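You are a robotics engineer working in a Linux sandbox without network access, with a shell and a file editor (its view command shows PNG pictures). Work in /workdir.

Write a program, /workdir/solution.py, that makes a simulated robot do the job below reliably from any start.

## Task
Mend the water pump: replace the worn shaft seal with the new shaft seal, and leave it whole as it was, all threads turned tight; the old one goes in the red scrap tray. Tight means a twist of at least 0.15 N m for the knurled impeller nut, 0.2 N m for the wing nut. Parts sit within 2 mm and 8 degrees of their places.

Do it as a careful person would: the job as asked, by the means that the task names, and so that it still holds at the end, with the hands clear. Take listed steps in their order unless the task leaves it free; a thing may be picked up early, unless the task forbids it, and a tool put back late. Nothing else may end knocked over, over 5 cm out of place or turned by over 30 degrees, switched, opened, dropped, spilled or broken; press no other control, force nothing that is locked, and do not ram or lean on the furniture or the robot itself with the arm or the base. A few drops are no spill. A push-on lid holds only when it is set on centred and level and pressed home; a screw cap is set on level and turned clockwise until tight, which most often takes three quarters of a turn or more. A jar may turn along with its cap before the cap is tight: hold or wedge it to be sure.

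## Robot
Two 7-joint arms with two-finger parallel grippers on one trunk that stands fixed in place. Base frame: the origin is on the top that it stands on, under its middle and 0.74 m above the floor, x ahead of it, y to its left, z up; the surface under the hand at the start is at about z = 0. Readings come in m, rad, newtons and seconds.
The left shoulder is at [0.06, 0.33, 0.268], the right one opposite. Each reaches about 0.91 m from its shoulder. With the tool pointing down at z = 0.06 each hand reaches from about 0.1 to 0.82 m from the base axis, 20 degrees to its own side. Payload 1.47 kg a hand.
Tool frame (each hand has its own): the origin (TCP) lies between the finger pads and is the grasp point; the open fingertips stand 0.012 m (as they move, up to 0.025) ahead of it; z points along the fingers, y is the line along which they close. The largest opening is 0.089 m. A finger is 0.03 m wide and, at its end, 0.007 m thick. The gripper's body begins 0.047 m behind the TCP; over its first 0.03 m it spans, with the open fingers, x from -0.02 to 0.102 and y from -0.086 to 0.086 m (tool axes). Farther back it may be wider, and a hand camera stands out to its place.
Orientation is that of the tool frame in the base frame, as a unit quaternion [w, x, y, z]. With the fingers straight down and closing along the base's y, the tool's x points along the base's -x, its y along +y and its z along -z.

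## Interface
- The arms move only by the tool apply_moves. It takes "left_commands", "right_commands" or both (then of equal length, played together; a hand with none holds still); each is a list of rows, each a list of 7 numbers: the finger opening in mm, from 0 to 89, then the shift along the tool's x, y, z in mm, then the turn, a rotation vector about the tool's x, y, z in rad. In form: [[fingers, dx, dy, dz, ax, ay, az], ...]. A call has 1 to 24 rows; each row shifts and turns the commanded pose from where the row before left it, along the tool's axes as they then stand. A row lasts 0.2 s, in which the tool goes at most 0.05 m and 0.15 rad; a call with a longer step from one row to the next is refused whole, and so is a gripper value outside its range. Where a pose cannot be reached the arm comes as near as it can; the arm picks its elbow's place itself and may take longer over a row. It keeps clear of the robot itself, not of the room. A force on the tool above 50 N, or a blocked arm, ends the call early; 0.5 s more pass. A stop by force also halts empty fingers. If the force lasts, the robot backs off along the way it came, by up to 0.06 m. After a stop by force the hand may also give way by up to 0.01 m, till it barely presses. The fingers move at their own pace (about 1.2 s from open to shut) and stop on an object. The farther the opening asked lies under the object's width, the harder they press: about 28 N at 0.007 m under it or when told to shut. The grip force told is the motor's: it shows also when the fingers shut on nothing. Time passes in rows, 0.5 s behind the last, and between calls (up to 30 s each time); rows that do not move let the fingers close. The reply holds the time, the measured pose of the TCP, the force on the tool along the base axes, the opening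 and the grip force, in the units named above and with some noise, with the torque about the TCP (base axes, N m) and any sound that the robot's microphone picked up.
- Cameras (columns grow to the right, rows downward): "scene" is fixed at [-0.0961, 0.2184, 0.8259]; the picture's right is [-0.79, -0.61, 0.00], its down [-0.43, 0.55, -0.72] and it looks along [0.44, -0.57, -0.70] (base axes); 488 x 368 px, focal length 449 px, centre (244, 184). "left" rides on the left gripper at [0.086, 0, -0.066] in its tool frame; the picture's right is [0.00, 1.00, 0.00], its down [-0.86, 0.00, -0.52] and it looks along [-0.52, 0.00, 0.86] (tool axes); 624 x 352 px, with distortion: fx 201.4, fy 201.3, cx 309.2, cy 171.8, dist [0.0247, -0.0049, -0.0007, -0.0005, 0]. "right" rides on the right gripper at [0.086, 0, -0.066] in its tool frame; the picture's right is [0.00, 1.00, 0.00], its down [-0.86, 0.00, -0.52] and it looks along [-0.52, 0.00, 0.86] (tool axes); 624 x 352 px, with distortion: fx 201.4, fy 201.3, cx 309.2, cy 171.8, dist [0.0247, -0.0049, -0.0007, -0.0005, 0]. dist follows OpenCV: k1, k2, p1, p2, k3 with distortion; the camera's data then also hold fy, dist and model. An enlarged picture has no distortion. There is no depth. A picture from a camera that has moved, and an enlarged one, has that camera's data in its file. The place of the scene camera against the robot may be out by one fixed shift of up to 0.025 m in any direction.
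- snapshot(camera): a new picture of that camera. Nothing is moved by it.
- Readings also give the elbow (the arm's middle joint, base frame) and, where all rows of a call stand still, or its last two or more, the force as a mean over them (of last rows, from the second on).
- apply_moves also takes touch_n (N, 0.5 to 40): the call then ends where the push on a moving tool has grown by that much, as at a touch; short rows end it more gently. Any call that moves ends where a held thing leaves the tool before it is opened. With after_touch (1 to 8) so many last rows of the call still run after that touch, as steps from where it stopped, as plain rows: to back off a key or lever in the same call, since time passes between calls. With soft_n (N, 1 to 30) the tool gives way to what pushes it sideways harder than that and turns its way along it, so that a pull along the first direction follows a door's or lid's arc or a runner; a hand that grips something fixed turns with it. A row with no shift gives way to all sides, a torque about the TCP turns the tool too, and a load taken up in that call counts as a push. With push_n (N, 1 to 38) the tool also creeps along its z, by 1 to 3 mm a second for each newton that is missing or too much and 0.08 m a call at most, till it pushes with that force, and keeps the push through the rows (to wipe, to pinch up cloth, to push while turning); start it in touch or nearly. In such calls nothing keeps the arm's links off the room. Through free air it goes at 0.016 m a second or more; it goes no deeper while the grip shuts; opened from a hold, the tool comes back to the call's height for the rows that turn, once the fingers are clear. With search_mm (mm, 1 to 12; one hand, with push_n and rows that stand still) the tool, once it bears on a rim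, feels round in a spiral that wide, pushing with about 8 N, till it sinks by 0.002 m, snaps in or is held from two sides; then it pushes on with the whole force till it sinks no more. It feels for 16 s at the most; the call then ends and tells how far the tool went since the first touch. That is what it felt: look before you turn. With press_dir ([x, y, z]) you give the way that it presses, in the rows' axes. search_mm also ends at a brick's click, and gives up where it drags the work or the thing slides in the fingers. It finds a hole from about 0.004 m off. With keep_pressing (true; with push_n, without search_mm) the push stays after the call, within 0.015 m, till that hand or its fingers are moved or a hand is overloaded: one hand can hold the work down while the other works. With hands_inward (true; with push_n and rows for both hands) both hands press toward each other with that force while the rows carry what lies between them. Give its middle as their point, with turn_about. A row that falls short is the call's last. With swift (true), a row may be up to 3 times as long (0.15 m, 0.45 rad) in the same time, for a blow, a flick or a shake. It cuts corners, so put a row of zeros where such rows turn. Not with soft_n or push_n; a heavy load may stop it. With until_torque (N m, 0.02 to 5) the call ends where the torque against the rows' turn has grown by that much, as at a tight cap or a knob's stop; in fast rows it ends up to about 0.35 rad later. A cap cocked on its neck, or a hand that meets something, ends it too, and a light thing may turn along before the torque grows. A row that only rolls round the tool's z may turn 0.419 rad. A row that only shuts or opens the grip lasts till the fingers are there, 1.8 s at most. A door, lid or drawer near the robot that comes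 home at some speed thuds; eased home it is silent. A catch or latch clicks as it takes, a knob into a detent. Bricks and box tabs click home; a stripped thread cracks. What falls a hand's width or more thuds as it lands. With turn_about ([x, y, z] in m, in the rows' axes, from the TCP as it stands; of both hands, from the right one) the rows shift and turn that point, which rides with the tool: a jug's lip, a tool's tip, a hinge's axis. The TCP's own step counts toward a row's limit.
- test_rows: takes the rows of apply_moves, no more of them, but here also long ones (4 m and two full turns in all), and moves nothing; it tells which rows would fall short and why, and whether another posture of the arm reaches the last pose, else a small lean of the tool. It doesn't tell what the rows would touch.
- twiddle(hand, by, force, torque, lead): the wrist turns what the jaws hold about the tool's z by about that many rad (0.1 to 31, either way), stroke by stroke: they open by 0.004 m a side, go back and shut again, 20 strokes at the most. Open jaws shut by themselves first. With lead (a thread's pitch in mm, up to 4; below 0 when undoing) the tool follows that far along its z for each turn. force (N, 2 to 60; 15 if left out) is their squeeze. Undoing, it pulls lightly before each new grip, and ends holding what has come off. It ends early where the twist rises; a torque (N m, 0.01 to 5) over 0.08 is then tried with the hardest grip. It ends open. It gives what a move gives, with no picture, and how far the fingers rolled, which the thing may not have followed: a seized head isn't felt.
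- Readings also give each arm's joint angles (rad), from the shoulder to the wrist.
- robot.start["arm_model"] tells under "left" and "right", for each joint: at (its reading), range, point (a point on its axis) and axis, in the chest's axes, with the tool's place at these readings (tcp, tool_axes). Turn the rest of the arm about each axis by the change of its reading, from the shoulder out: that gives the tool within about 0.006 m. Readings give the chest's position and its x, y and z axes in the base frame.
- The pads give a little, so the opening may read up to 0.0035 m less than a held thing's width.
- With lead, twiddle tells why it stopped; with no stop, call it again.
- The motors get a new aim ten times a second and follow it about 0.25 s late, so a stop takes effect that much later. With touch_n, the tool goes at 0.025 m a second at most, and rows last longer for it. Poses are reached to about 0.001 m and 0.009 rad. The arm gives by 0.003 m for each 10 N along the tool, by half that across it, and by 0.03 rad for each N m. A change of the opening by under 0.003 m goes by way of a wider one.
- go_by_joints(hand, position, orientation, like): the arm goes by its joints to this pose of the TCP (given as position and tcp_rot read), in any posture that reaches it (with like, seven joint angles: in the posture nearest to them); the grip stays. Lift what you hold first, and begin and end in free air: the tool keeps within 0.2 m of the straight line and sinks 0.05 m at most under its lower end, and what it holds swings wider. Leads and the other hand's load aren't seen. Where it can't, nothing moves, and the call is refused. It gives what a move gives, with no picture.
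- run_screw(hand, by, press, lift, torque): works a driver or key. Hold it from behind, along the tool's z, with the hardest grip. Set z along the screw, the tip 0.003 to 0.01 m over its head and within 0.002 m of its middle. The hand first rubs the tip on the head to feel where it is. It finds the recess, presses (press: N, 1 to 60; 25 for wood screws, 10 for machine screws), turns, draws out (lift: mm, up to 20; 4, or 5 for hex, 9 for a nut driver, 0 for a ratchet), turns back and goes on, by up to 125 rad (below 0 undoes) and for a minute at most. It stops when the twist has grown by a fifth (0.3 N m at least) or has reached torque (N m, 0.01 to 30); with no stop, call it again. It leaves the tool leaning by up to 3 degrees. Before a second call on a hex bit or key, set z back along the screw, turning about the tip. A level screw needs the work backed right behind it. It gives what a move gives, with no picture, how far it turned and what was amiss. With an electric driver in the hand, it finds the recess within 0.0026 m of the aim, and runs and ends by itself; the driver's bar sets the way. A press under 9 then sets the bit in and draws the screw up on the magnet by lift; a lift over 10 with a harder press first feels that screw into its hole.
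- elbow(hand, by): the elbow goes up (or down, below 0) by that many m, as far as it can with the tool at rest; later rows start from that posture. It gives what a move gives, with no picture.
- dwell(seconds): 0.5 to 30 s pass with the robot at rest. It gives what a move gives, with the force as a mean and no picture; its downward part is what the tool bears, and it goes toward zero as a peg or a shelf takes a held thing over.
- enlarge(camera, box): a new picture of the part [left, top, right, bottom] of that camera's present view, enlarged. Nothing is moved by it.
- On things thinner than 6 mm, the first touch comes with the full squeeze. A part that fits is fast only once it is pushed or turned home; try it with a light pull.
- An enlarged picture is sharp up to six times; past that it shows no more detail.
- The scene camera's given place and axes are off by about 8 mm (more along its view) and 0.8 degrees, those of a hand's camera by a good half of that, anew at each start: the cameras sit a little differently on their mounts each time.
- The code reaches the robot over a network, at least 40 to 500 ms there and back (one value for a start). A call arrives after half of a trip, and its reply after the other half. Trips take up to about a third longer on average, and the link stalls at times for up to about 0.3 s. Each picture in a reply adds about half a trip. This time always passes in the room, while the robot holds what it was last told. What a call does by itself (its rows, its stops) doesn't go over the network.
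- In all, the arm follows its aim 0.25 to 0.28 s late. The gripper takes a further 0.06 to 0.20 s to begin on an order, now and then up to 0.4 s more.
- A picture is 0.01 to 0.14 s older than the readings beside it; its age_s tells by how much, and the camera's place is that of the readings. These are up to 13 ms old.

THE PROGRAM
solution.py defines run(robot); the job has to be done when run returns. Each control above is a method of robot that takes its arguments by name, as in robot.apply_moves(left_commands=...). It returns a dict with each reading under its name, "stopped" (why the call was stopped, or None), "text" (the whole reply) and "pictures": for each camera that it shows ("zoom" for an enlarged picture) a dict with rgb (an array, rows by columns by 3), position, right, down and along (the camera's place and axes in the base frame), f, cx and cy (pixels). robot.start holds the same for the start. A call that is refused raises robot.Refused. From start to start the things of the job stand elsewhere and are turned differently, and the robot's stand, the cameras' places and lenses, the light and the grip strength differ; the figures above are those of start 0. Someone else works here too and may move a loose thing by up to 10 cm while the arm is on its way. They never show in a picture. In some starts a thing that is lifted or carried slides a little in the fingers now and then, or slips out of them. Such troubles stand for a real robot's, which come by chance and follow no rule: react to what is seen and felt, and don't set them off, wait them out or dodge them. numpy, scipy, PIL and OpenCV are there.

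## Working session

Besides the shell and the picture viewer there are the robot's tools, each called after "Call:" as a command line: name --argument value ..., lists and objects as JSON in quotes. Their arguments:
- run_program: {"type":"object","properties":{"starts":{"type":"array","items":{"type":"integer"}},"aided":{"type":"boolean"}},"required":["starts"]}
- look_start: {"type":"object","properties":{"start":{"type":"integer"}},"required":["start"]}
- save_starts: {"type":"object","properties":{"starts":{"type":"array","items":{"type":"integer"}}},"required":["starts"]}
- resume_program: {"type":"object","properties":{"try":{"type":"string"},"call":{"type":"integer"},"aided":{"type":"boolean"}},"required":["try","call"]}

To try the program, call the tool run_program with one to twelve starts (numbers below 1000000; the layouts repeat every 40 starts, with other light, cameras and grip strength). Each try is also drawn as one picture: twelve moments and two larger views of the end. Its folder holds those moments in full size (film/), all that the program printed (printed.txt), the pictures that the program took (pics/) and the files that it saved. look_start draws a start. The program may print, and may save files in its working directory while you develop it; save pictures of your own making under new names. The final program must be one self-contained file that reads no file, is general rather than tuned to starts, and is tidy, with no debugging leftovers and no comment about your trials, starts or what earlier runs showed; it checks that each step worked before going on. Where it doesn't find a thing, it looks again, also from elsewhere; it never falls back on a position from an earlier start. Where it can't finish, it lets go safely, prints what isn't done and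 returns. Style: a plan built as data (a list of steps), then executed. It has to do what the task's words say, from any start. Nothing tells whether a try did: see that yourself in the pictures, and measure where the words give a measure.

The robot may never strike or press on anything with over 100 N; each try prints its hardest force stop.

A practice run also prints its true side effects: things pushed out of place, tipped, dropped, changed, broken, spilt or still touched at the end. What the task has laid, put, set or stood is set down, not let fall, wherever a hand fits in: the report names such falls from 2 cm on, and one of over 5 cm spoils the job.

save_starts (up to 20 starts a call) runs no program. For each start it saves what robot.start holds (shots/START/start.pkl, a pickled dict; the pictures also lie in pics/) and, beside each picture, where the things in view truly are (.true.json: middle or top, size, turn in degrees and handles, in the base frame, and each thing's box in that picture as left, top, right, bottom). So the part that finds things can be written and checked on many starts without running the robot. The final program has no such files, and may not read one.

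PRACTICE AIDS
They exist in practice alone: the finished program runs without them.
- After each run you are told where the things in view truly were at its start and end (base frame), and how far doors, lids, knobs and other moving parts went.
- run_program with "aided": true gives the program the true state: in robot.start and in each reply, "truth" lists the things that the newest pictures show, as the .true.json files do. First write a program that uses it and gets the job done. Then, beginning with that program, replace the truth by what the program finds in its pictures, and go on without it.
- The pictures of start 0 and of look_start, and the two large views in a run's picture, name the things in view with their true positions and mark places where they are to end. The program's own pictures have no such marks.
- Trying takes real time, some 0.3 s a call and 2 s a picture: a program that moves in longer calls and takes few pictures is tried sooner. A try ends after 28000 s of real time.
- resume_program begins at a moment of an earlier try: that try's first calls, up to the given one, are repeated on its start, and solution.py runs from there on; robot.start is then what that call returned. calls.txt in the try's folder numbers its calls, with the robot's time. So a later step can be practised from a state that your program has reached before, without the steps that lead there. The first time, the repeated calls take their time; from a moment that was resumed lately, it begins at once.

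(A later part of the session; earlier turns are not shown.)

```bash
cd /workdir && sed -n 1,345p src/f_job.py
```

```text
# ---------------------------------------------------------------- the job

WIDE_HEIGHT, HOVER = 0.33, 0.045
LEAST_GAP = 1.5                 # of fingers that hold something
TWISTS = np.arange(-2.25, 2.3, 0.25)
TILTS = np.radians([0, 7, 13, 18, 24, 30, -12, -25, -35, -44])
STEEP_TILTS = np.radians([-72, -66, -60, -52, -44, -35, -25, -12, 0, 12, 20, 26, 32, 38, 44])
PAD_SPOTS = ((0.0, 0.005), (0.005, 0.003), (0.010, 0.002))      # toward the lower corner of a pad, and back from its tip
CORNER_SPOTS = [(along, 0.002) for along in (0.0, 0.007, -0.007, 0.013, -0.013, -0.017)]


def steep_tilts(part):
    """The tilts that the hand can have with a part near the table: the steepest only by a rim, which keeps it higher."""
    return STEEP_TILTS if part.by_rim else STEEP_TILTS[2:-2]


class Job:
    """The skills that the plan is made of. Each goes on from the state that the parts are in."""

    def __init__(self, robot):
        self.arm, self.spare_arm = Arm(robot, "right"), Arm(robot, "left")
        self.bench = Bench([self.arm.shoulder, self.spare_arm.shoulder])
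        self.home = Stance(self.arm.shoulder + [0.24, 0.18, WIDE_HEIGHT + 0.02], 0.0)
        self.hold = None
        self.chosen, self.shunned = [], []      # the last stance that was picked, and those that have led to trouble
        self.lost_at, self.tried = {}, []       # where a part was lost, and where it has since been reached for in vain

    def follow(self, name, skills):
        """Use the skill that a part's state calls for, until it is in a state that calls for none."""
        part = self.bench.parts[name]
        for _ in range(16):
            if part.state not in skills:
                return
            self.straighten()
            skills[part.state](self, part)
        raise Trouble(f"the {name} does not get to its place")

    # -------- getting about

    def tool_points(self):
        return self.hold.points(round(self.arm.gap)) if self.hold else hand_points(self.arm.opening)

    def route(self, goal):
        """The stances to go through: straight there if that is clear, else up, across (not steeply tilted) and down."""
        start = self.arm.stance
        steep = [end for end in (start, goal) if abs(end.tilt) > 0.45 and not start.resembles(goal)]
        corners = [start, *[Stance(end.place, end.yaw, np.clip(end.tilt, -0.25, 0.25)) for end in steep], goal]
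        way = [start] + [step for a, b in zip(corners, corners[1:]) for step in self.arm.way(a, b, 0.02)]
        lacking = self.bench.lacking(way, self.tool_points(), 0.02)
        if lacking.max() > 0:
            height = max(stance.place[2] + max(lack, 0.0) for stance, lack in zip(way, lacking))
            corners = [start, *[corner.level(height) for corner in corners], goal]
        return [corner for corner in corners if not (corner.equals(start) or corner.equals(goal))] + [goal]

    def can_travel(self, goal, *onward):
        corners = [self.arm.stance, *self.route(goal), *onward]
        ways = [self.arm.way(a, b) for a, b in zip(corners, corners[1:])]
        return self.arm.reaches([step for way in ways for step in way[::-(len(way) // 4 + 1)][::-1]])

    def travel(self, goal):
        *corners, goal = self.route(goal)
        for corner in corners:
            self.arm.go(corner, rest=0)
            self.check_hold()
        self.arm.go(goal, step=0.035)
        self.check_hold()

    def straighten(self):
        """Take the empty hand home and the arm into its first posture, if steep tilts have swung the elbow or wrist round."""
        arm, high = self.arm, self.home.higher(0.05)
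        if not self.hold and max(abs(arm.read("joint angles")[k]) for k in (2, 4)) > 1.7:
            if self.can_travel(high):
                self.travel(high)
            else:
                arm.go(arm.stance.level(high.place[2]))
            arm.unfold(high)

    def best_stance(self, options, points, without=None, least_room=0.003):
        """Of (stance, cost) options the one that is in reach and leaves most room for its cost, or None.

        Stances like those that have led to trouble cost more.
        """
        options = [(stance, cost + 2 * sum(stance.resembles(other) for other in self.shunned))
                   for stance, cost in options if self.arm.spans(stance)]
        ranked = []
        for first in range(0, len(options), 100):
            stances, costs = zip(*options[first:first + 100])
            room = self.bench.room(stances, points, without)
            ranked += [(cost - 250 * free, stance) for stance, cost, free in zip(stances, costs, room) if free >= least_room]
        for _, stance in sorted(ranked, key=lambda option: option[0])[:30]:
            if self.can_travel(stance.higher(HOVER), stance):
                self.chosen = [stance]
                return stance
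        return None

    def overlook(self, point, height, ahead=0.0, twist=0.0):
        """Stand over a point, or so that it lies some way toward the camera; as near to that as the arm gets."""
        arm = self.arm
        places = [(at(point, height) - ahead * heading(arm.facing(point, turn)), turn)
                  for turn in sorted(TWISTS, key=lambda turn: abs(turn - twist))]
        stances = list(filter(arm.spans, [Stance(place, arm.facing(place, turn)) for place, turn in places]))[:5]
        radius = np.clip(apart(point, arm.shoulder), NEAREST + 0.03, FARTHEST - 0.05)
        for azimuth in (arm.facing(point), 0.8 * arm.facing(point)):
            stances.append(Stance(at(arm.shoulder + radius * heading(azimuth), height), azimuth - twist))
        for stance in stances:
            stance = stance.higher(max(self.bench.lacking([stance], self.tool_points(), 0.015)[0], 0.0))
            if self.can_travel(stance):
                return self.travel(stance)
        raise Trouble("the hand does not get where it has to look")

    # -------- finding things

    def make_room(self):
        """Take the left arm out of the way and bring the right one over the table."""
        spare = self.spare_arm
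        aside = spare.shoulder + [0.26, 0.15, 0.42]
        if apart(spare.tcp, aside) > 0.02:
            spare.send(spare.rows([Stance(place, spare.stance.yaw) for place in (at(spare.tcp, aside[2]), aside)]))
        self.arm.unfold(self.home)

    def wide_views(self, place, shifts):
        """Views of the whole table from high up, from several sides of a place."""
        for shift in shifts:
            point = at(place[:2] + shift, 0.0)
            self.overlook(point, WIDE_HEIGHT, twist=self.arm.facing(point))
            yield self.arm.snapshot()

    def surroundings(self, place):
        """A place, and then those round it that the hand can stand over."""
        yield at(place, 0.0)
        for angle in np.arange(6) * PI / 3:
            middle = np.maximum(at(place, 0.0) + 0.2 * heading(angle), [self.arm.shoulder[0] + 0.06, -np.inf, 0.0])
            if self.bench.workable(middle) and self.bench.others[self.bench.grid.index(middle)] < 0.2:
                yield middle

    def near_views(self, middle, z):
        """Enlarged views of what lies round a place, from three sides."""
        for twist in (0.0, 1.5, -1.5):
            self.overlook(middle, 0.27, 0.02, twist)
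            yield self.arm.zoom(at(middle, z), 0.13)

    def find_pump(self):
        """Find the closed pump, and measure on it how the camera sits on the hand."""
        middle = at(self.arm.tcp, 0.0)
        self.arm.send(self.arm.still())
        views = chain([self.arm.snapshot()], self.wide_views(middle, ((0.04, 0.2), (-0.08, 0.1), (0.04, -0.2))))
        for view, turn in zip(views, (0.0, 0.45, -0.45, 0.2)):
            for place in likely_places(view, pump_rims(True), middle, 0.35, blue=True, count=1):
                if self.measure_pump(place, turn):
                    return
        raise Trouble("the pump is not to be seen")

    def measure_pump(self, axis, turn):
        arm, views = self.arm, []
        arm.opening = 60
        for height, twist in ((0.26, -1.8), (0.18, -1.8), (0.18, 0.0), (0.18, 1.8), (0.26, 1.8)):
            self.overlook(axis, height, twist=twist + turn)
            views.append(arm.zoom(at(axis, 0.12), 0.02 + 0.22 * height))
            if len(views) == 1:
                axis, match = best_place(views[0], pump_rims(True), axis, 0.03, 0.0012)
                if match < 0.25:
                    return False
        sightings = [(view, pump_rims(True), (0.0, 0.0)) for view in views]
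        axis, _ = fit_mount(sightings, arm.mount, axis, 0.0, (0.0012, 0.0005))
        hub = raised(HUB_RIMS, HUB_SEAT)
        yaw, _ = best_yaw(views, on_studs(outline_of(hub)), axis, 0.0, blur=0.0008)
        for side in (1, -1):
            stud = placed(np.array([0, side * STUD_SPAN, STUD_TOP]), axis, yaw)
            self.overlook(stud, 0.18, twist=0.6 * side)
            views.append(arm.zoom(stud, 0.03))
            sightings += [(view, hub, (0.0, side * STUD_SPAN)) for view in (views[-1], views[0], views[4])]
        axis, yaw = fit_mount(sightings, arm.mount, axis, yaw, (0.0003,))
        axis, yaw, matches = refine_mount(views, arm.mount, axis, yaw)
        if min(matches[:5]) < 0.3:
            arm.mount.error = np.zeros(6)
            return False
        self.bench.pump, self.bench.pump_yaw = axis, outlet_side(views[:5], axis, yaw)
        return True

    def survey(self):
        """Find the tray and the new seal, and see where the table is free."""
        bench, seal, views = self.bench, self.bench.parts["new seal"], []
        for view in self.wide_views(bench.pump, ((0.12, -0.2), (0.08, -0.02), (-0.04, 0.15), (0.12, 0.22))):
            views.append(view)
            if bench.tray is None:
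                bench.tray, bench.tray_yaw = see_tray(view, bench.pump, 0.45) or (None, 0.0)
            if seal.state == "lost":
                self.pick_out(seal, view, bench.pump, 0.4)
        if bench.tray is None:
            self.find_tray(bench.pump)
        bench.chart(views)
        if seal.state == "lost":
            seal.place = bench.pump
            self.search(seal)

    def spot(self, part, near, reach, unsure=False):
        """Look closely for a part that stands upright near a foot point, and note where it stands."""
        view = self.arm.zoom(near + [0, 0, part.height / 2], min(part.radius, 0.045) + reach + 0.006)
        found = see_part(view, part, near, reach, unsure)
        if found:
            part.place, part.yaw = found
        return bool(found)

    def tries_at(self, place):
        return sum(apart(place, tried) < 0.01 for tried in self.tried)

    def pick_out(self, part, view, middle, reach):
        """Look closer at the places where a part seems to stand on the table, until one of them shows it."""
        for place in likely_places(view, part.rims, middle, reach, blue=part.hue[1] > 0.3):
            if self.tries_at(place) or self.bench.hidden(place, view.camera()[0], part):
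                continue
            if self.spot(part, place, 0.006, unsure=True):
                part.state = "table"
                return True
        return False

    def pick_out_on_pump(self, part):
        """See whether a part has dropped over its shaft or studs."""
        for part.rise in (THREAD, 0.0) if part.stroke else (0.0,):
            seat = self.bench.seat(part)
            seen = apart(self.arm.tcp, seat) < 0.13 and self.spot(part, seat, 0.004, unsure=True)
            if seen and apart(part.place, seat) < 0.0012:
                part.state = "loose"
                return True
        return False

    def look_closer(self, part, point):
        """The match, middle and rotation of the part's best pose near a point, from close views of three sides."""
        views = []
        for twist in (0.0, 1.6, -1.6):
            self.overlook(point, point[2] + 0.15 + part.radius, twist=twist)
            views.append(self.arm.zoom(point, part.radius + 0.02))
        views = [view for view in views if not self.bench.hidden(point, view.camera()[0], part)] or views
        match, middle, turn = fit_pose(views, part, point, self.bench)
        return match * 0.8 ** self.tries_at(middle), middle, turn

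    def search(self, part):
        """Find a part that is not where it was, however it lies."""
        poses, part.tumbled = [], True
        for middle in self.surroundings(self.lost_at.setdefault(part, part.place)):
            views = []
            for view in self.near_views(middle, 0.05):
                views.append(view)
                if self.pick_out_on_pump(part) or self.pick_out(part, view, middle, 0.13):
                    return
            for point in see_lying(views, part, middle, 0.14, self.bench)[:2]:
                poses.append(self.look_closer(part, point))
                if poses[-1][0] > GOOD_MATCH:
                    return self.bench.note(part, *poses[-1][1:])
        match, *pose = max(poses, key=lambda pose: pose[0], default=[0.0])
        if match < 0.75 * GOOD_MATCH:
            raise Trouble(f"the {part.name} is not to be seen")
        self.bench.note(part, *pose)

    def pump_stands(self):
        """See from just over the pump, where the hand hides much of it, that it stands where it stood."""
        bench = self.bench
        axis, _ = best_place(self.arm.zoom(at(bench.pump, 0.11), 0.06), pump_rims(bench.closed), bench.pump, 0.015)
        return apart(axis, bench.pump) < 0.002

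    def find_pump_again(self):
        """Measure the pump's place anew from two sides. Tells whether it was seen."""
        bench = self.bench
        for view in self.near_views(bench.pump, 0.1):
            for place in likely_places(view, pump_rims(bench.closed), bench.pump, 0.13, count=1):
                views, axes = [], []
                for twist in (-1.2, 1.2):
                    self.overlook(place, 0.2, 0.05 if self.hold else 0.0, twist)
                    views.append(self.arm.zoom(at(place, 0.11), 0.075))
                    axes.append(see_pump(views[-1], bench.closed, place, 0.012))
                if all(axis is not None for axis in axes) and apart(*axes) < 0.002:
                    bench.pump = np.mean(axes, 0)
                    bench.pump_yaw = see_pump_yaw(views, bench.closed, bench.pump)
                    return True
        return False

    def find_tray(self, near):
        for middle in self.surroundings(near):
            self.overlook(middle, WIDE_HEIGHT, 0.02)
            found = see_tray(self.arm.snapshot(), middle, 0.25)
            if found:
                self.bench.tray, self.bench.tray_yaw = found
                return
        raise Trouble("the red tray is not to be seen")

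    def go_to_tray(self):
        """Go over the tray, wherever it stands now, and measure it from there."""
        bench = self.bench
        for _ in range(3):
            self.overlook(bench.tray, 0.2, 0.03)
            before, found = bench.tray, see_tray(self.arm.zoom(at(bench.tray, 0.02), 0.1), bench.tray, 0.15)
            if found:
                bench.tray, bench.tray_yaw = found
            else:
                self.find_tray(before)
            if apart(bench.tray, before) < 0.015:
                return
        raise Trouble("the red tray does not stay where it is seen")

    # -------- taking hold and letting go

    @property
    def holding(self):
        return self.hold is not None and self.arm.gap > LEAST_GAP

    def check_hold(self):
        if self.hold and not self.holding:
            raise Trouble(f"the {self.hold.part.name} has left the fingers")

    def close_on(self, part, stance, square=True):
        """Come down over a part and shut the fingers on it."""
        arm, opening, near = self.arm, self.arm.opening, stance.higher(0.02)
        touched = arm.go(near, step=0.005, touch_n=6)
        if not touched:
            arm.settle(near)
            touched = arm.go(stance, step=0.005, rest=0, touch_n=6)
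        if touched and arm.tcp[2] > stance.place[2] + 0.002:
            raise Trouble(f"the hand met something over the {part.name}")
        self.shut(part, stance, square)
        foot = arm.tool.inv().apply(part.place - arm.tcp) * [1, 0, 1]
        square = square and stance.tilt == 0 and abs(foot[0]) < 0.003
        self.hold = Hold(part, foot, part.yaw - stance.yaw, opening, stance.tilt, square)

    def shut(self, part, stance, square=True):
        """Shut the fingers and check that they have the part: by its width, if it stands square."""
        self.arm.settle(stance, opening=0)
        gap = self.arm.gap
        if gap < max(LEAST_GAP, 0.15 * part.width) or (square and abs(gap - part.width) > 0.1 * part.width + 1.5):
            raise Trouble(f"the fingers did not get the {part.name}")

    def lift(self, part, by):
        """Raise the gripped part straight up, without forcing it."""
        part.state = "hand"
        if self.arm.go(self.arm.stance.higher(by), step=0.005, touch_n=14):
            raise Trouble(f"the {part.name} sticks")
        self.check_hold()
        self.lost_at, self.tried = {}, []

    def let_go(self, state, foot):
        """Open the fingers and rise clear of the part that they held."""
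        hold, part, self.hold = self.hold, self.hold.part, None
        part.state, part.place, part.yaw = state, foot, self.arm.stance.yaw + hold.turn
        part.axis = self.arm.tool.apply(hold.axes.apply(UPRIGHT))
```

```bash
cd /workdir && sed -n 346,700p src/f_job.py; cat src/g_plan.py
```

```text
        self.arm.open(hold.opening)
        self.arm.go(self.arm.stance.higher(HOVER), step=0.02)

    def upright_grips(self, part, shares=(0.0,)):
        """The ways to take an upright part, each with its cost; shares tell how much of the usual depth they may give up."""
        ahead, tips = self.arm.facing(part.place), fingertips(part.width)
        yaws = [nearest(part.yaw, ahead, PI) + turn for turn in (0, PI, -PI)] if part.flat else ahead - TWISTS
        usual = part.height + tips - part.grip
        for tilt, along, share in product(TILTS, (0.0, -0.005, 0.005, -0.009, 0.009), shares):
            depth = usual * (1 - share) - 0.015 * abs(np.sin(tilt)) + along * np.sin(tilt)
            cost = 2.5 * abs(tilt) + 3.0 * (tilt != 0 or along != 0) + 12000 * along ** 2 + 2.5 * (1 - depth / usual)
            for yaw in yaws if depth > 0.0028 else ():
                stance = Stance(part.place, yaw, tilt)
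                stance.place = part.place + [0, 0, part.height - depth] - stance.tool.apply([along, 0, tips])
                yield stance, cost + 0.3 * abs(ahead - yaw)

    def righting_grips(self, part, spots):
        """The ways to take a part that lies anyhow; they cost less the better tilting the hand then stands it up."""
        waist = part.place + part.axis * (part.height - 0.002 if part.axis is UPRIGHT else part.waist)
        ahead, way = self.arm.facing(waist), np.arctan2(part.axis[1], part.axis[0])
        tilts, by_neck = steep_tilts(part), part.radius - part.width / 2000 > 0.02 and part.axis is not UPRIGHT
        for turn in np.arange(-24, 25, 12 if by_neck else 1) * PI / 12:
            yaw = nearest(way, ahead, PI) + turn
            lean, sideways = part.lean(yaw), np.arcsin(abs(part.axis @ heading(yaw + PI / 2)))
            for tilt, (along, deep) in [(lean, spots[0])] if by_neck else product(tilts, spots):
                stance = Stance(waist, yaw, tilt)
                stance.place = waist - stance.tool.apply([np.copysign(1, tilt) * along, 0, fingertips(part.width) - deep])
                left = abs(tilt - lean - np.clip(tilt - lean, tilts[0], tilts[-1]))
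                upset = min(left + 2 * sideways, max(np.arccos(part.axis[2]), 1.6))
                askew = abs(np.sin(2 * turn)) * (part.axis is not UPRIGHT)
                yield stance, 6 * upset + abs(tilt) + 150 * abs(along) + 2 * askew

    def best_grip(self, part):
        """The best stance to take a part in, or None."""
        points = closing_points(part.opening, part.width)
        if part.axis is not UPRIGHT:
            return self.best_stance(self.righting_grips(part, PAD_SPOTS), points)
        return (self.best_stance(self.upright_grips(part), points, part)
                or self.best_stance(self.upright_grips(part, (0.25, 0.45, 0.65)), points, part))

    def pick_up(self, part):
        """Take a part that stands on the table, if it is still there when the hand gets there."""
        self.arm.opening = part.opening
        part.axis = UPRIGHT
        stance = self.best_grip(part)
        if stance is None:
            part.state = "fallen"
            return
        self.travel(stance.higher(HOVER))
        place, yaw = part.place, part.yaw
        self.tried += [place] * part.tumbled
        if not self.spot(part, place, 0.008):
            rim = placed(ring(*part.rims[0], count=4)[:, 0], place)
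            part.state = "fallen" if any(self.bench.hidden(point, self.arm.camera, part) for point in rim) else "lost"
        elif part.chamfer and part.tumbled and not shows_chamfer(self.arm.zoom(part.top, 0.025), part):
            part.state, part.place, part.axis = "fallen", part.top, -UPRIGHT
        elif apart(place, part.place) < 0.003 and abs(part.yaw - yaw) < 0.15:
            part.state, turn = "lost", part.yaw - yaw if part.flat else 0.0
            self.close_on(part, Stance(stance.place + part.place - place, stance.yaw + turn, stance.tilt))
            self.lift(part, HOVER)

    def pick_up_fallen(self, part):
        """Take a part as it was seen to lie."""
        part.state = "lost"
        self.tried.append(part.place + part.axis * part.height / 2)
        lying = replace(part, **part.by_rim) if part.by_rim and part.axis[2] < 0.5 else part
        self.arm.opening, stance = lying.opening, self.best_grip(lying)
        if stance is None:
            self.arm.opening -= 5
            points = closing_points(self.arm.opening, lying.width)
            stance = self.best_stance(self.righting_grips(lying, CORNER_SPOTS), points, least_room=MARGINS[0])
        if stance is None:
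            raise Trouble(f"there is no room to take the {part.name}")
        self.travel(stance.higher(HOVER))
        self.close_on(part, stance, square=False)
        self.hold.tilt -= part.lean(stance.yaw)
        self.lift(part, HOVER)

    def set_down(self, stance, state):
        """Bring the held part down until it stands, let it go, and see that it is there."""
        arm, hold = self.arm, self.hold
        self.travel(stance.higher(0.02))
        arm.settle(stance.higher(0.02))
        if not arm.go(stance.higher(0.008), step=0.005, rest=0, touch_n=3):
            arm.go(stance.higher(-0.012), step=0.002, rest=0, touch_n=2.5)
        elif hold.square:
            hold.square = False
            self.bench.bare[self.bench.grid.index(stance.place)] = False
            raise Trouble(f"something is in the way under the {hold.part.name}")
        self.check_hold()
        self.let_go(state, at(arm.tcp + arm.tool.apply(hold.foot), TRAY_FLOOR if state == "tray" else 0.0))
        if not self.spot(hold.part, hold.part.place, 0.012):
            hold.part.state = "lost"

    def park(self, part):
        """Stand the held part on a free place, as upright as the hand can turn it, if possible with room for a new grip."""
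        arm, bench, hold, steep = self.arm, self.bench, self.hold, steep_tilts(part)
        tilts = {np.clip(hold.tilt, steep[k], steep[-1 - k]) for k in range(3)}
        topples = min(abs(tilt - hold.tilt) for tilt in tilts) > 0.5
        next_tilt = steep[0 if hold.tilt > 0 else -1] if topples and not part.by_rim else 0.0
        places = sorted(islice(bench.free_places(part), 24 if topples else 10),
                        key=lambda place: sum(apart(place, stance.place) < 0.02 for stance in self.shunned) > 1)
        for choosy, place in product((True, False), places):
            grips = [Stance(at(place, part.grip), arm.facing(place, twist), next_tilt) for twist in TWISTS]
            yaws = [grip.yaw for grip, room in zip(grips, bench.room(grips, hand_points(part.opening)))
                    if not choosy or (room > 0.01 and arm.spans(grip))]
            options = [(hold.standing(place, yaw, tilt), 0.4 * abs(arm.facing(place) - yaw) + 8 * abs(tilt - hold.tilt))
                       for yaw, tilt in product(yaws, tilts)]
            stance = self.best_stance(options, hold.points(hold.opening))
            if stance:
                return self.set_down(stance, "table")
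        raise Trouble(f"there is no free place for the {part.name}")

    def lay_in_tray(self, part):
        arm, bench, hold = self.arm, self.bench, self.hold
        if not hold.square:
            return self.park(part)
        self.go_to_tray()
        spots = [(placed(np.array([x, y, TRAY_FLOOR]), bench.tray, bench.tray_yaw), np.hypot(x, y))
                 for x, y in product((0.0, 0.014, -0.014), (0.0, 0.012, -0.012, 0.02, -0.02))]
        yaws = nearest(bench.tray_yaw, arm.facing(bench.tray), PI / 2) + np.arange(-2, 3) * PI / 4
        options = [(hold.standing(spot + [0, 0, rise], yaw, tilt),
                    30 * off + 0.3 * abs(arm.facing(spot) - yaw) + 300 * rise + 8 * tilt)
                   for (spot, off), yaw, rise, tilt in product(spots, yaws, (0.0, 0.008), TILTS[:4])]
        stance = self.best_stance(options, hold.points(hold.opening))
        if stance is None:
            raise Trouble("there is no room for the hand in the tray")
        self.set_down(stance, "tray")

    # -------- on the pump

    def see_on_pump(self, part, twist, within):
        """See from just over it that a part is where it should be on the pump, which may have moved; if not, it is lost."""
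        for again in (False, True):
            if again:
                self.find_pump_again()
            seat, turn = self.bench.seat(part), twist - again * np.copysign(0.8, twist)
            self.travel(Stance(at(seat, max(seat[2] + part.grip + 0.032, 0.16)), self.arm.facing(seat, turn)))
            found = self.spot(part, seat, 0.005) and apart(part.place, seat) < within
            part.place = seat
            if found:
                return True
        part.state = "lost"
        return False

    def grip_on_pump(self, part, twist):
        """Shut the fingers on a part that sits on the pump, with the wrist near a twist. Tells whether it was there."""
        arm = self.arm
        arm.opening = part.opening
        if not self.see_on_pump(part, twist, 0.0025):
            return False
        if part.flat:
            twist = nearest(arm.facing(part.place) - part.yaw, np.sign(twist) * (MOST_TWIST - PI / 2), PI)
        self.close_on(part, Stance(part.place + [0, 0, part.grip], arm.facing(part.place, twist)))
        return True

    def square_twist(self):
        """The least twist at which the fingers close along the line of the studs."""
        return nearest(self.arm.facing(self.bench.pump) - self.bench.pump_yaw, 0.0, PI)

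    def regrip(self, nut, turn):
        """Open the fingers, turn the wrist back, and take the nut again."""
        arm, hold, self.hold = self.arm, self.hold, None
        arm.opening = nut.opening
        arm.send(arm.still() + (arm.rolling(turn) if turn else []))
        self.shut(nut, Stance(self.bench.seat(nut) + [0, 0, nut.grip], arm.stance.yaw))
        self.hold = Hold(nut, UPRIGHT * nut.grip, hold.turn, nut.opening)

    def turn(self, nut, angle, step=MOST_ROLL, **options):
        """Turn the gripped nut, counter-clockwise for a positive angle, and keep count."""
        before = self.arm.stance.yaw
        stopped = self.arm.send(self.arm.rolling(angle, step), **options)
        nut.rise = np.clip(nut.rise + (self.arm.stance.yaw - before) / (2 * PI) * PITCH, 0.0, THREAD)
        self.check_hold()
        return stopped

    def lifted(self, nut):
        """How far the gripped nut is above where its thread would keep it."""
        return self.arm.tcp[2] - self.hold.foot[2] - self.bench.seat(nut)[2]

    def comes_off(self, nut):
        """Pull lightly at the gripped nut, and tell whether it comes along."""
        self.arm.send(self.arm.still(7), push_n=4, press_dir=UP)
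        self.check_hold()
        return self.lifted(nut) > 0.005

    def unscrew(self, nut):
        """Turn a nut until it comes off: gently at the end of its thread, and back a little where it jams."""
        arm = self.arm
        for _ in range(int(4 * THREAD / PITCH * 2 * PI / nut.stroke)):
            free = (THREAD - nut.rise) / PITCH * 2 * PI
            if (free < 1.5 or self.lifted(nut) > 0.002) and self.comes_off(nut):
                return
            if arm.twist + nut.stroke / 2 < 0.3:
                self.regrip(nut, -nut.stroke)
            left, guard = arm.twist + nut.stroke / 2, dict(until_torque=0.16) if nut.rise > 0.3 * PITCH else {}
            angle, step = (min(left, free), MOST_ROLL) if free > 0.5 else (min(left, 1.0), 0.08)
            if self.turn(nut, angle, step, push_n=3, press_dir=UP, **guard):
                self.turn(nut, -0.4, 0.1)
        raise Trouble(f"the {nut.name} does not come off")

    def lift_off(self, part):
        """Take a part off the pump."""
        if self.grip_on_pump(part, part.stroke / 2 or self.square_twist()):
            if part.stroke:
                self.unscrew(part)
            self.lift(part, max(part.guide + 0.012 + part.grip - self.arm.stance.place[2], 0.002))

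    def seated(self):
        """The stance in which the held part sits on the pump."""
        arm, hold, seat = self.arm, self.hold, self.bench.seat(self.hold.part)
        if hold.part.stroke:
            return hold.stance(seat, arm.facing(seat, -hold.part.stroke / 2))
        yaw = nearest(self.bench.pump_yaw - hold.turn, arm.facing(seat))
        return hold.stance(seat, yaw if abs(arm.facing(seat) - yaw) < 2.2 else nearest(yaw, arm.facing(seat), PI))

    def bring_over(self, part):
        """Bring the held part over its shaft or studs. Tells whether it sits in the fingers fit to go on."""
        arm, bench = self.arm, self.bench
        over = part.guide + 0.017 - bench.seat(part)[2]
        self.travel(self.seated().higher(over))
        if not self.pump_stands():
            if not self.find_pump_again():
                raise Trouble("the pump is not to be seen")
            self.travel(self.seated().higher(over))
        if not part.flat:
            middle = arm.tcp + arm.tool.apply(self.hold.foot) + UPRIGHT * part.height / 2
            self.hold = self.hold.as_seen(arm.zoom(middle, part.radius + 0.008))
        return self.hold.square

    def insert(self, part):
        """Lower the held part over its shaft or studs, feeling for them if need be."""
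        arm, bench = self.arm, self.bench
        part.rise = THREAD if part.stroke else 0.0
        if not (self.hold.square and self.bring_over(part)):
            return self.park(part)
        seated = self.seated()
        over, home = seated.higher(part.guide + 0.005 - bench.seat(part)[2]), seated.place[2]
        arm.settle(over.higher(0.012))
        if not arm.go(over, step=0.005, rest=0, touch_n=3):
            arm.settle(over)
            arm.go(seated.higher(-0.004), step=0.004, rest=0, touch_n=3)
        for _ in range(1 if part.stroke else 3):
            if not part.stroke and arm.tcp[2] > home + 0.0012:
                arm.go(arm.stance.level(home - 0.004), step=0.003, rest=0, touch_n=8)
            self.check_hold()
            if arm.tcp[2] > home + 0.0015:
                arm.send(arm.still(8), push_n=5 if part.stroke else 10, search_mm=4)
        self.check_hold()
        if arm.tcp[2] > home + (0.007 if part.stroke else 0.002):
            raise Trouble(f"the {part.name} does not go on")
        self.hold.foot = arm.tool.inv().apply(bench.seat(part) - arm.tcp)
        part.state = "loose"

    def check_thread(self, nut):
        if self.comes_off(nut):
            nut.state, nut.tumbled = "hand", True
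            raise Trouble(f"the {nut.name} has not caught its thread")

    def start_thread(self, nut):
        """Give a nut its first turn about its own axis, and feel that the thread has taken."""
        arm, seat, start = self.arm, self.bench.seat(nut), self.arm.stance.yaw
        angle = min(PI, nut.stroke / 2 - arm.twist)
        yaws = np.linspace(start, start - angle, MOST_ROWS + 1)[1:]
        arm.send(arm.rows([self.hold.stance(seat, yaw).level(arm.aim[0][2]) for yaw in yaws]), push_n=4)
        self.check_thread(nut)
        nut.rise -= angle / (2 * PI) * PITCH
        self.regrip(nut, PI)

    def screw_down(self, nut):
        """Run a nut down its thread and tighten it."""
        arm = self.arm
        if nut.rise > THREAD - 0.3 * PITCH:
            self.start_thread(nut)
        for _ in range(int(3 * THREAD / PITCH * 2 * PI / nut.stroke)):
            if nut.stroke / 2 - arm.twist < 0.3:
                self.regrip(nut, nut.stroke)
            left, free = nut.stroke / 2 - arm.twist, (nut.rise / PITCH - 0.15) * 2 * PI
            if free > 0.3:
                stopped = self.turn(nut, -min(left, free), push_n=3, until_torque=0.14)
            else:
                stopped = self.turn(nut, -min(left, 2.5), 0.11, push_n=3, until_torque=0.12)
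            if stopped and self.tighten(nut):
                return
            if nut.rise == 0:
                self.check_thread(nut)
        raise Trouble(f"the {nut.name} does not get tight")

    def tighten(self, nut):
        """Turn a nut slowly from a fresh grip, and tell whether it was felt to take its twist."""
        for torque in nut.torques:
            self.regrip(nut, (PI if nut.flat else 2.0) if self.arm.twist > 0.9 else 0.0)
            if self.turn(nut, -0.9, 0.04, until_torque=torque):
                return True
        return False

    def secure(self, part):
        """Screw down or press home a part that is over its shaft or studs, let it go, and see that it sits."""
        if not self.hold:
            if part.rise and not part.stroke:
                return self.lift_off(part)
            if not self.grip_on_pump(part, -part.stroke / 2 or self.square_twist()):
                return
        if part.stroke:
            self.screw_down(part)
        else:
            self.arm.send(self.arm.still(6), push_n=14)
        part.rise = 0.0
        self.let_go("loose", self.bench.seat(part))
        if not self.see_on_pump(part, self.arm.twist, 0.0015):
            return
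        if part is self.bench.parts["cover"] and abs(np.sin(part.yaw - self.bench.pump_yaw)) > 0.07:
            return self.lift_off(part)
        part.state = "pump"

    # -------- the end, and trouble

    def stand_back(self):
        self.overlook(self.bench.pump + [0.0, -0.1, 0.0], WIDE_HEIGHT)

    def recover(self):
        """After trouble: leave the hand empty and in free air, and note what became of its part."""
        arm, hold = self.arm, self.hold
        self.shunned, self.chosen = self.shunned + self.chosen, []
        arm.aim_here()
        arm.send(arm.still())
        if hold and hold.part.state == "hand":
            if self.holding and not arm.go(arm.stance.higher(0.03), step=0.005, touch_n=9) and self.holding:
                return self.park(hold.part)
            hold.part.state, hold.part.place, hold.part.yaw = "lost", at(arm.tcp, 0.0), arm.stance.yaw + hold.turn
        self.hold = None
        arm.open(hold.opening if hold else max(arm.opening, min(round(arm.gap) + 10, 89), 30))
        if arm.tcp[2] < 0.25:
            arm.go(arm.stance.higher(HOVER), step=0.02)


# ---------------------------------------------------------------- the plan

# What to do with a part in each state. A step is done when its part is in a state that is not named.
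FETCH = {"lost": Job.search, "fallen": Job.pick_up_fallen}
TAKE_OFF = {**FETCH, "pump": Job.lift_off, "loose": Job.lift_off, "hand": Job.park}
SCRAP = {**TAKE_OFF, "table": Job.pick_up, "hand": Job.lay_in_tray}
FIT = {**FETCH, "table": Job.pick_up, "hand": Job.insert, "loose": Job.secure}

PLAN = [
    ("make room for the right arm", Job.make_room),
    ("find the pump", Job.find_pump),
    ("find the tray and the new seal", Job.survey),
    ("take off the first wing nut", Job.follow, "first wing nut", TAKE_OFF),
    ("take off the second wing nut", Job.follow, "second wing nut", TAKE_OFF),
    ("take off the cover", Job.follow, "cover", TAKE_OFF),
    ("take off the knurled nut", Job.follow, "knurled nut", TAKE_OFF),
    ("take off the impeller", Job.follow, "impeller", TAKE_OFF),
    ("put the worn seal in the red tray", Job.follow, "worn seal", SCRAP),
    ("fit the new seal", Job.follow, "new seal", FIT),
    ("fit the impeller", Job.follow, "impeller", FIT),
    ("screw the knurled nut on tight", Job.follow, "knurled nut", FIT),
    ("fit the cover", Job.follow, "cover", FIT),
    ("screw the first wing nut on tight", Job.follow, "first wing nut", FIT),
    ("screw the second wing nut on tight", Job.follow, "second wing nut", FIT),
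    ("take the hand clear", Job.stand_back),
]
ATTEMPTS = 6


def carry_out(job, troubles, skill, *arguments):
    """Do one step, with a new attempt after each trouble. Tells whether it is done."""
    for attempt in range(ATTEMPTS):
        try:
            if attempt:
                job.recover()
            skill(job, *arguments)
            return True
        except troubles as trouble:
            print(f"Trouble: {trouble}.")
    return False


def run(robot):
    job, troubles = Job(robot), (Trouble, robot.Refused)
    for number, (_, *step) in enumerate(PLAN):
        if not carry_out(job, troubles, *step):
            carry_out(job, troubles, Job.recover)
            print("Not done: " + "; ".join(words for words, *_ in PLAN[number:]) + ".")
            return
    print("The new seal is in, the pump is closed and tight, and the worn seal lies in the red tray.")
```

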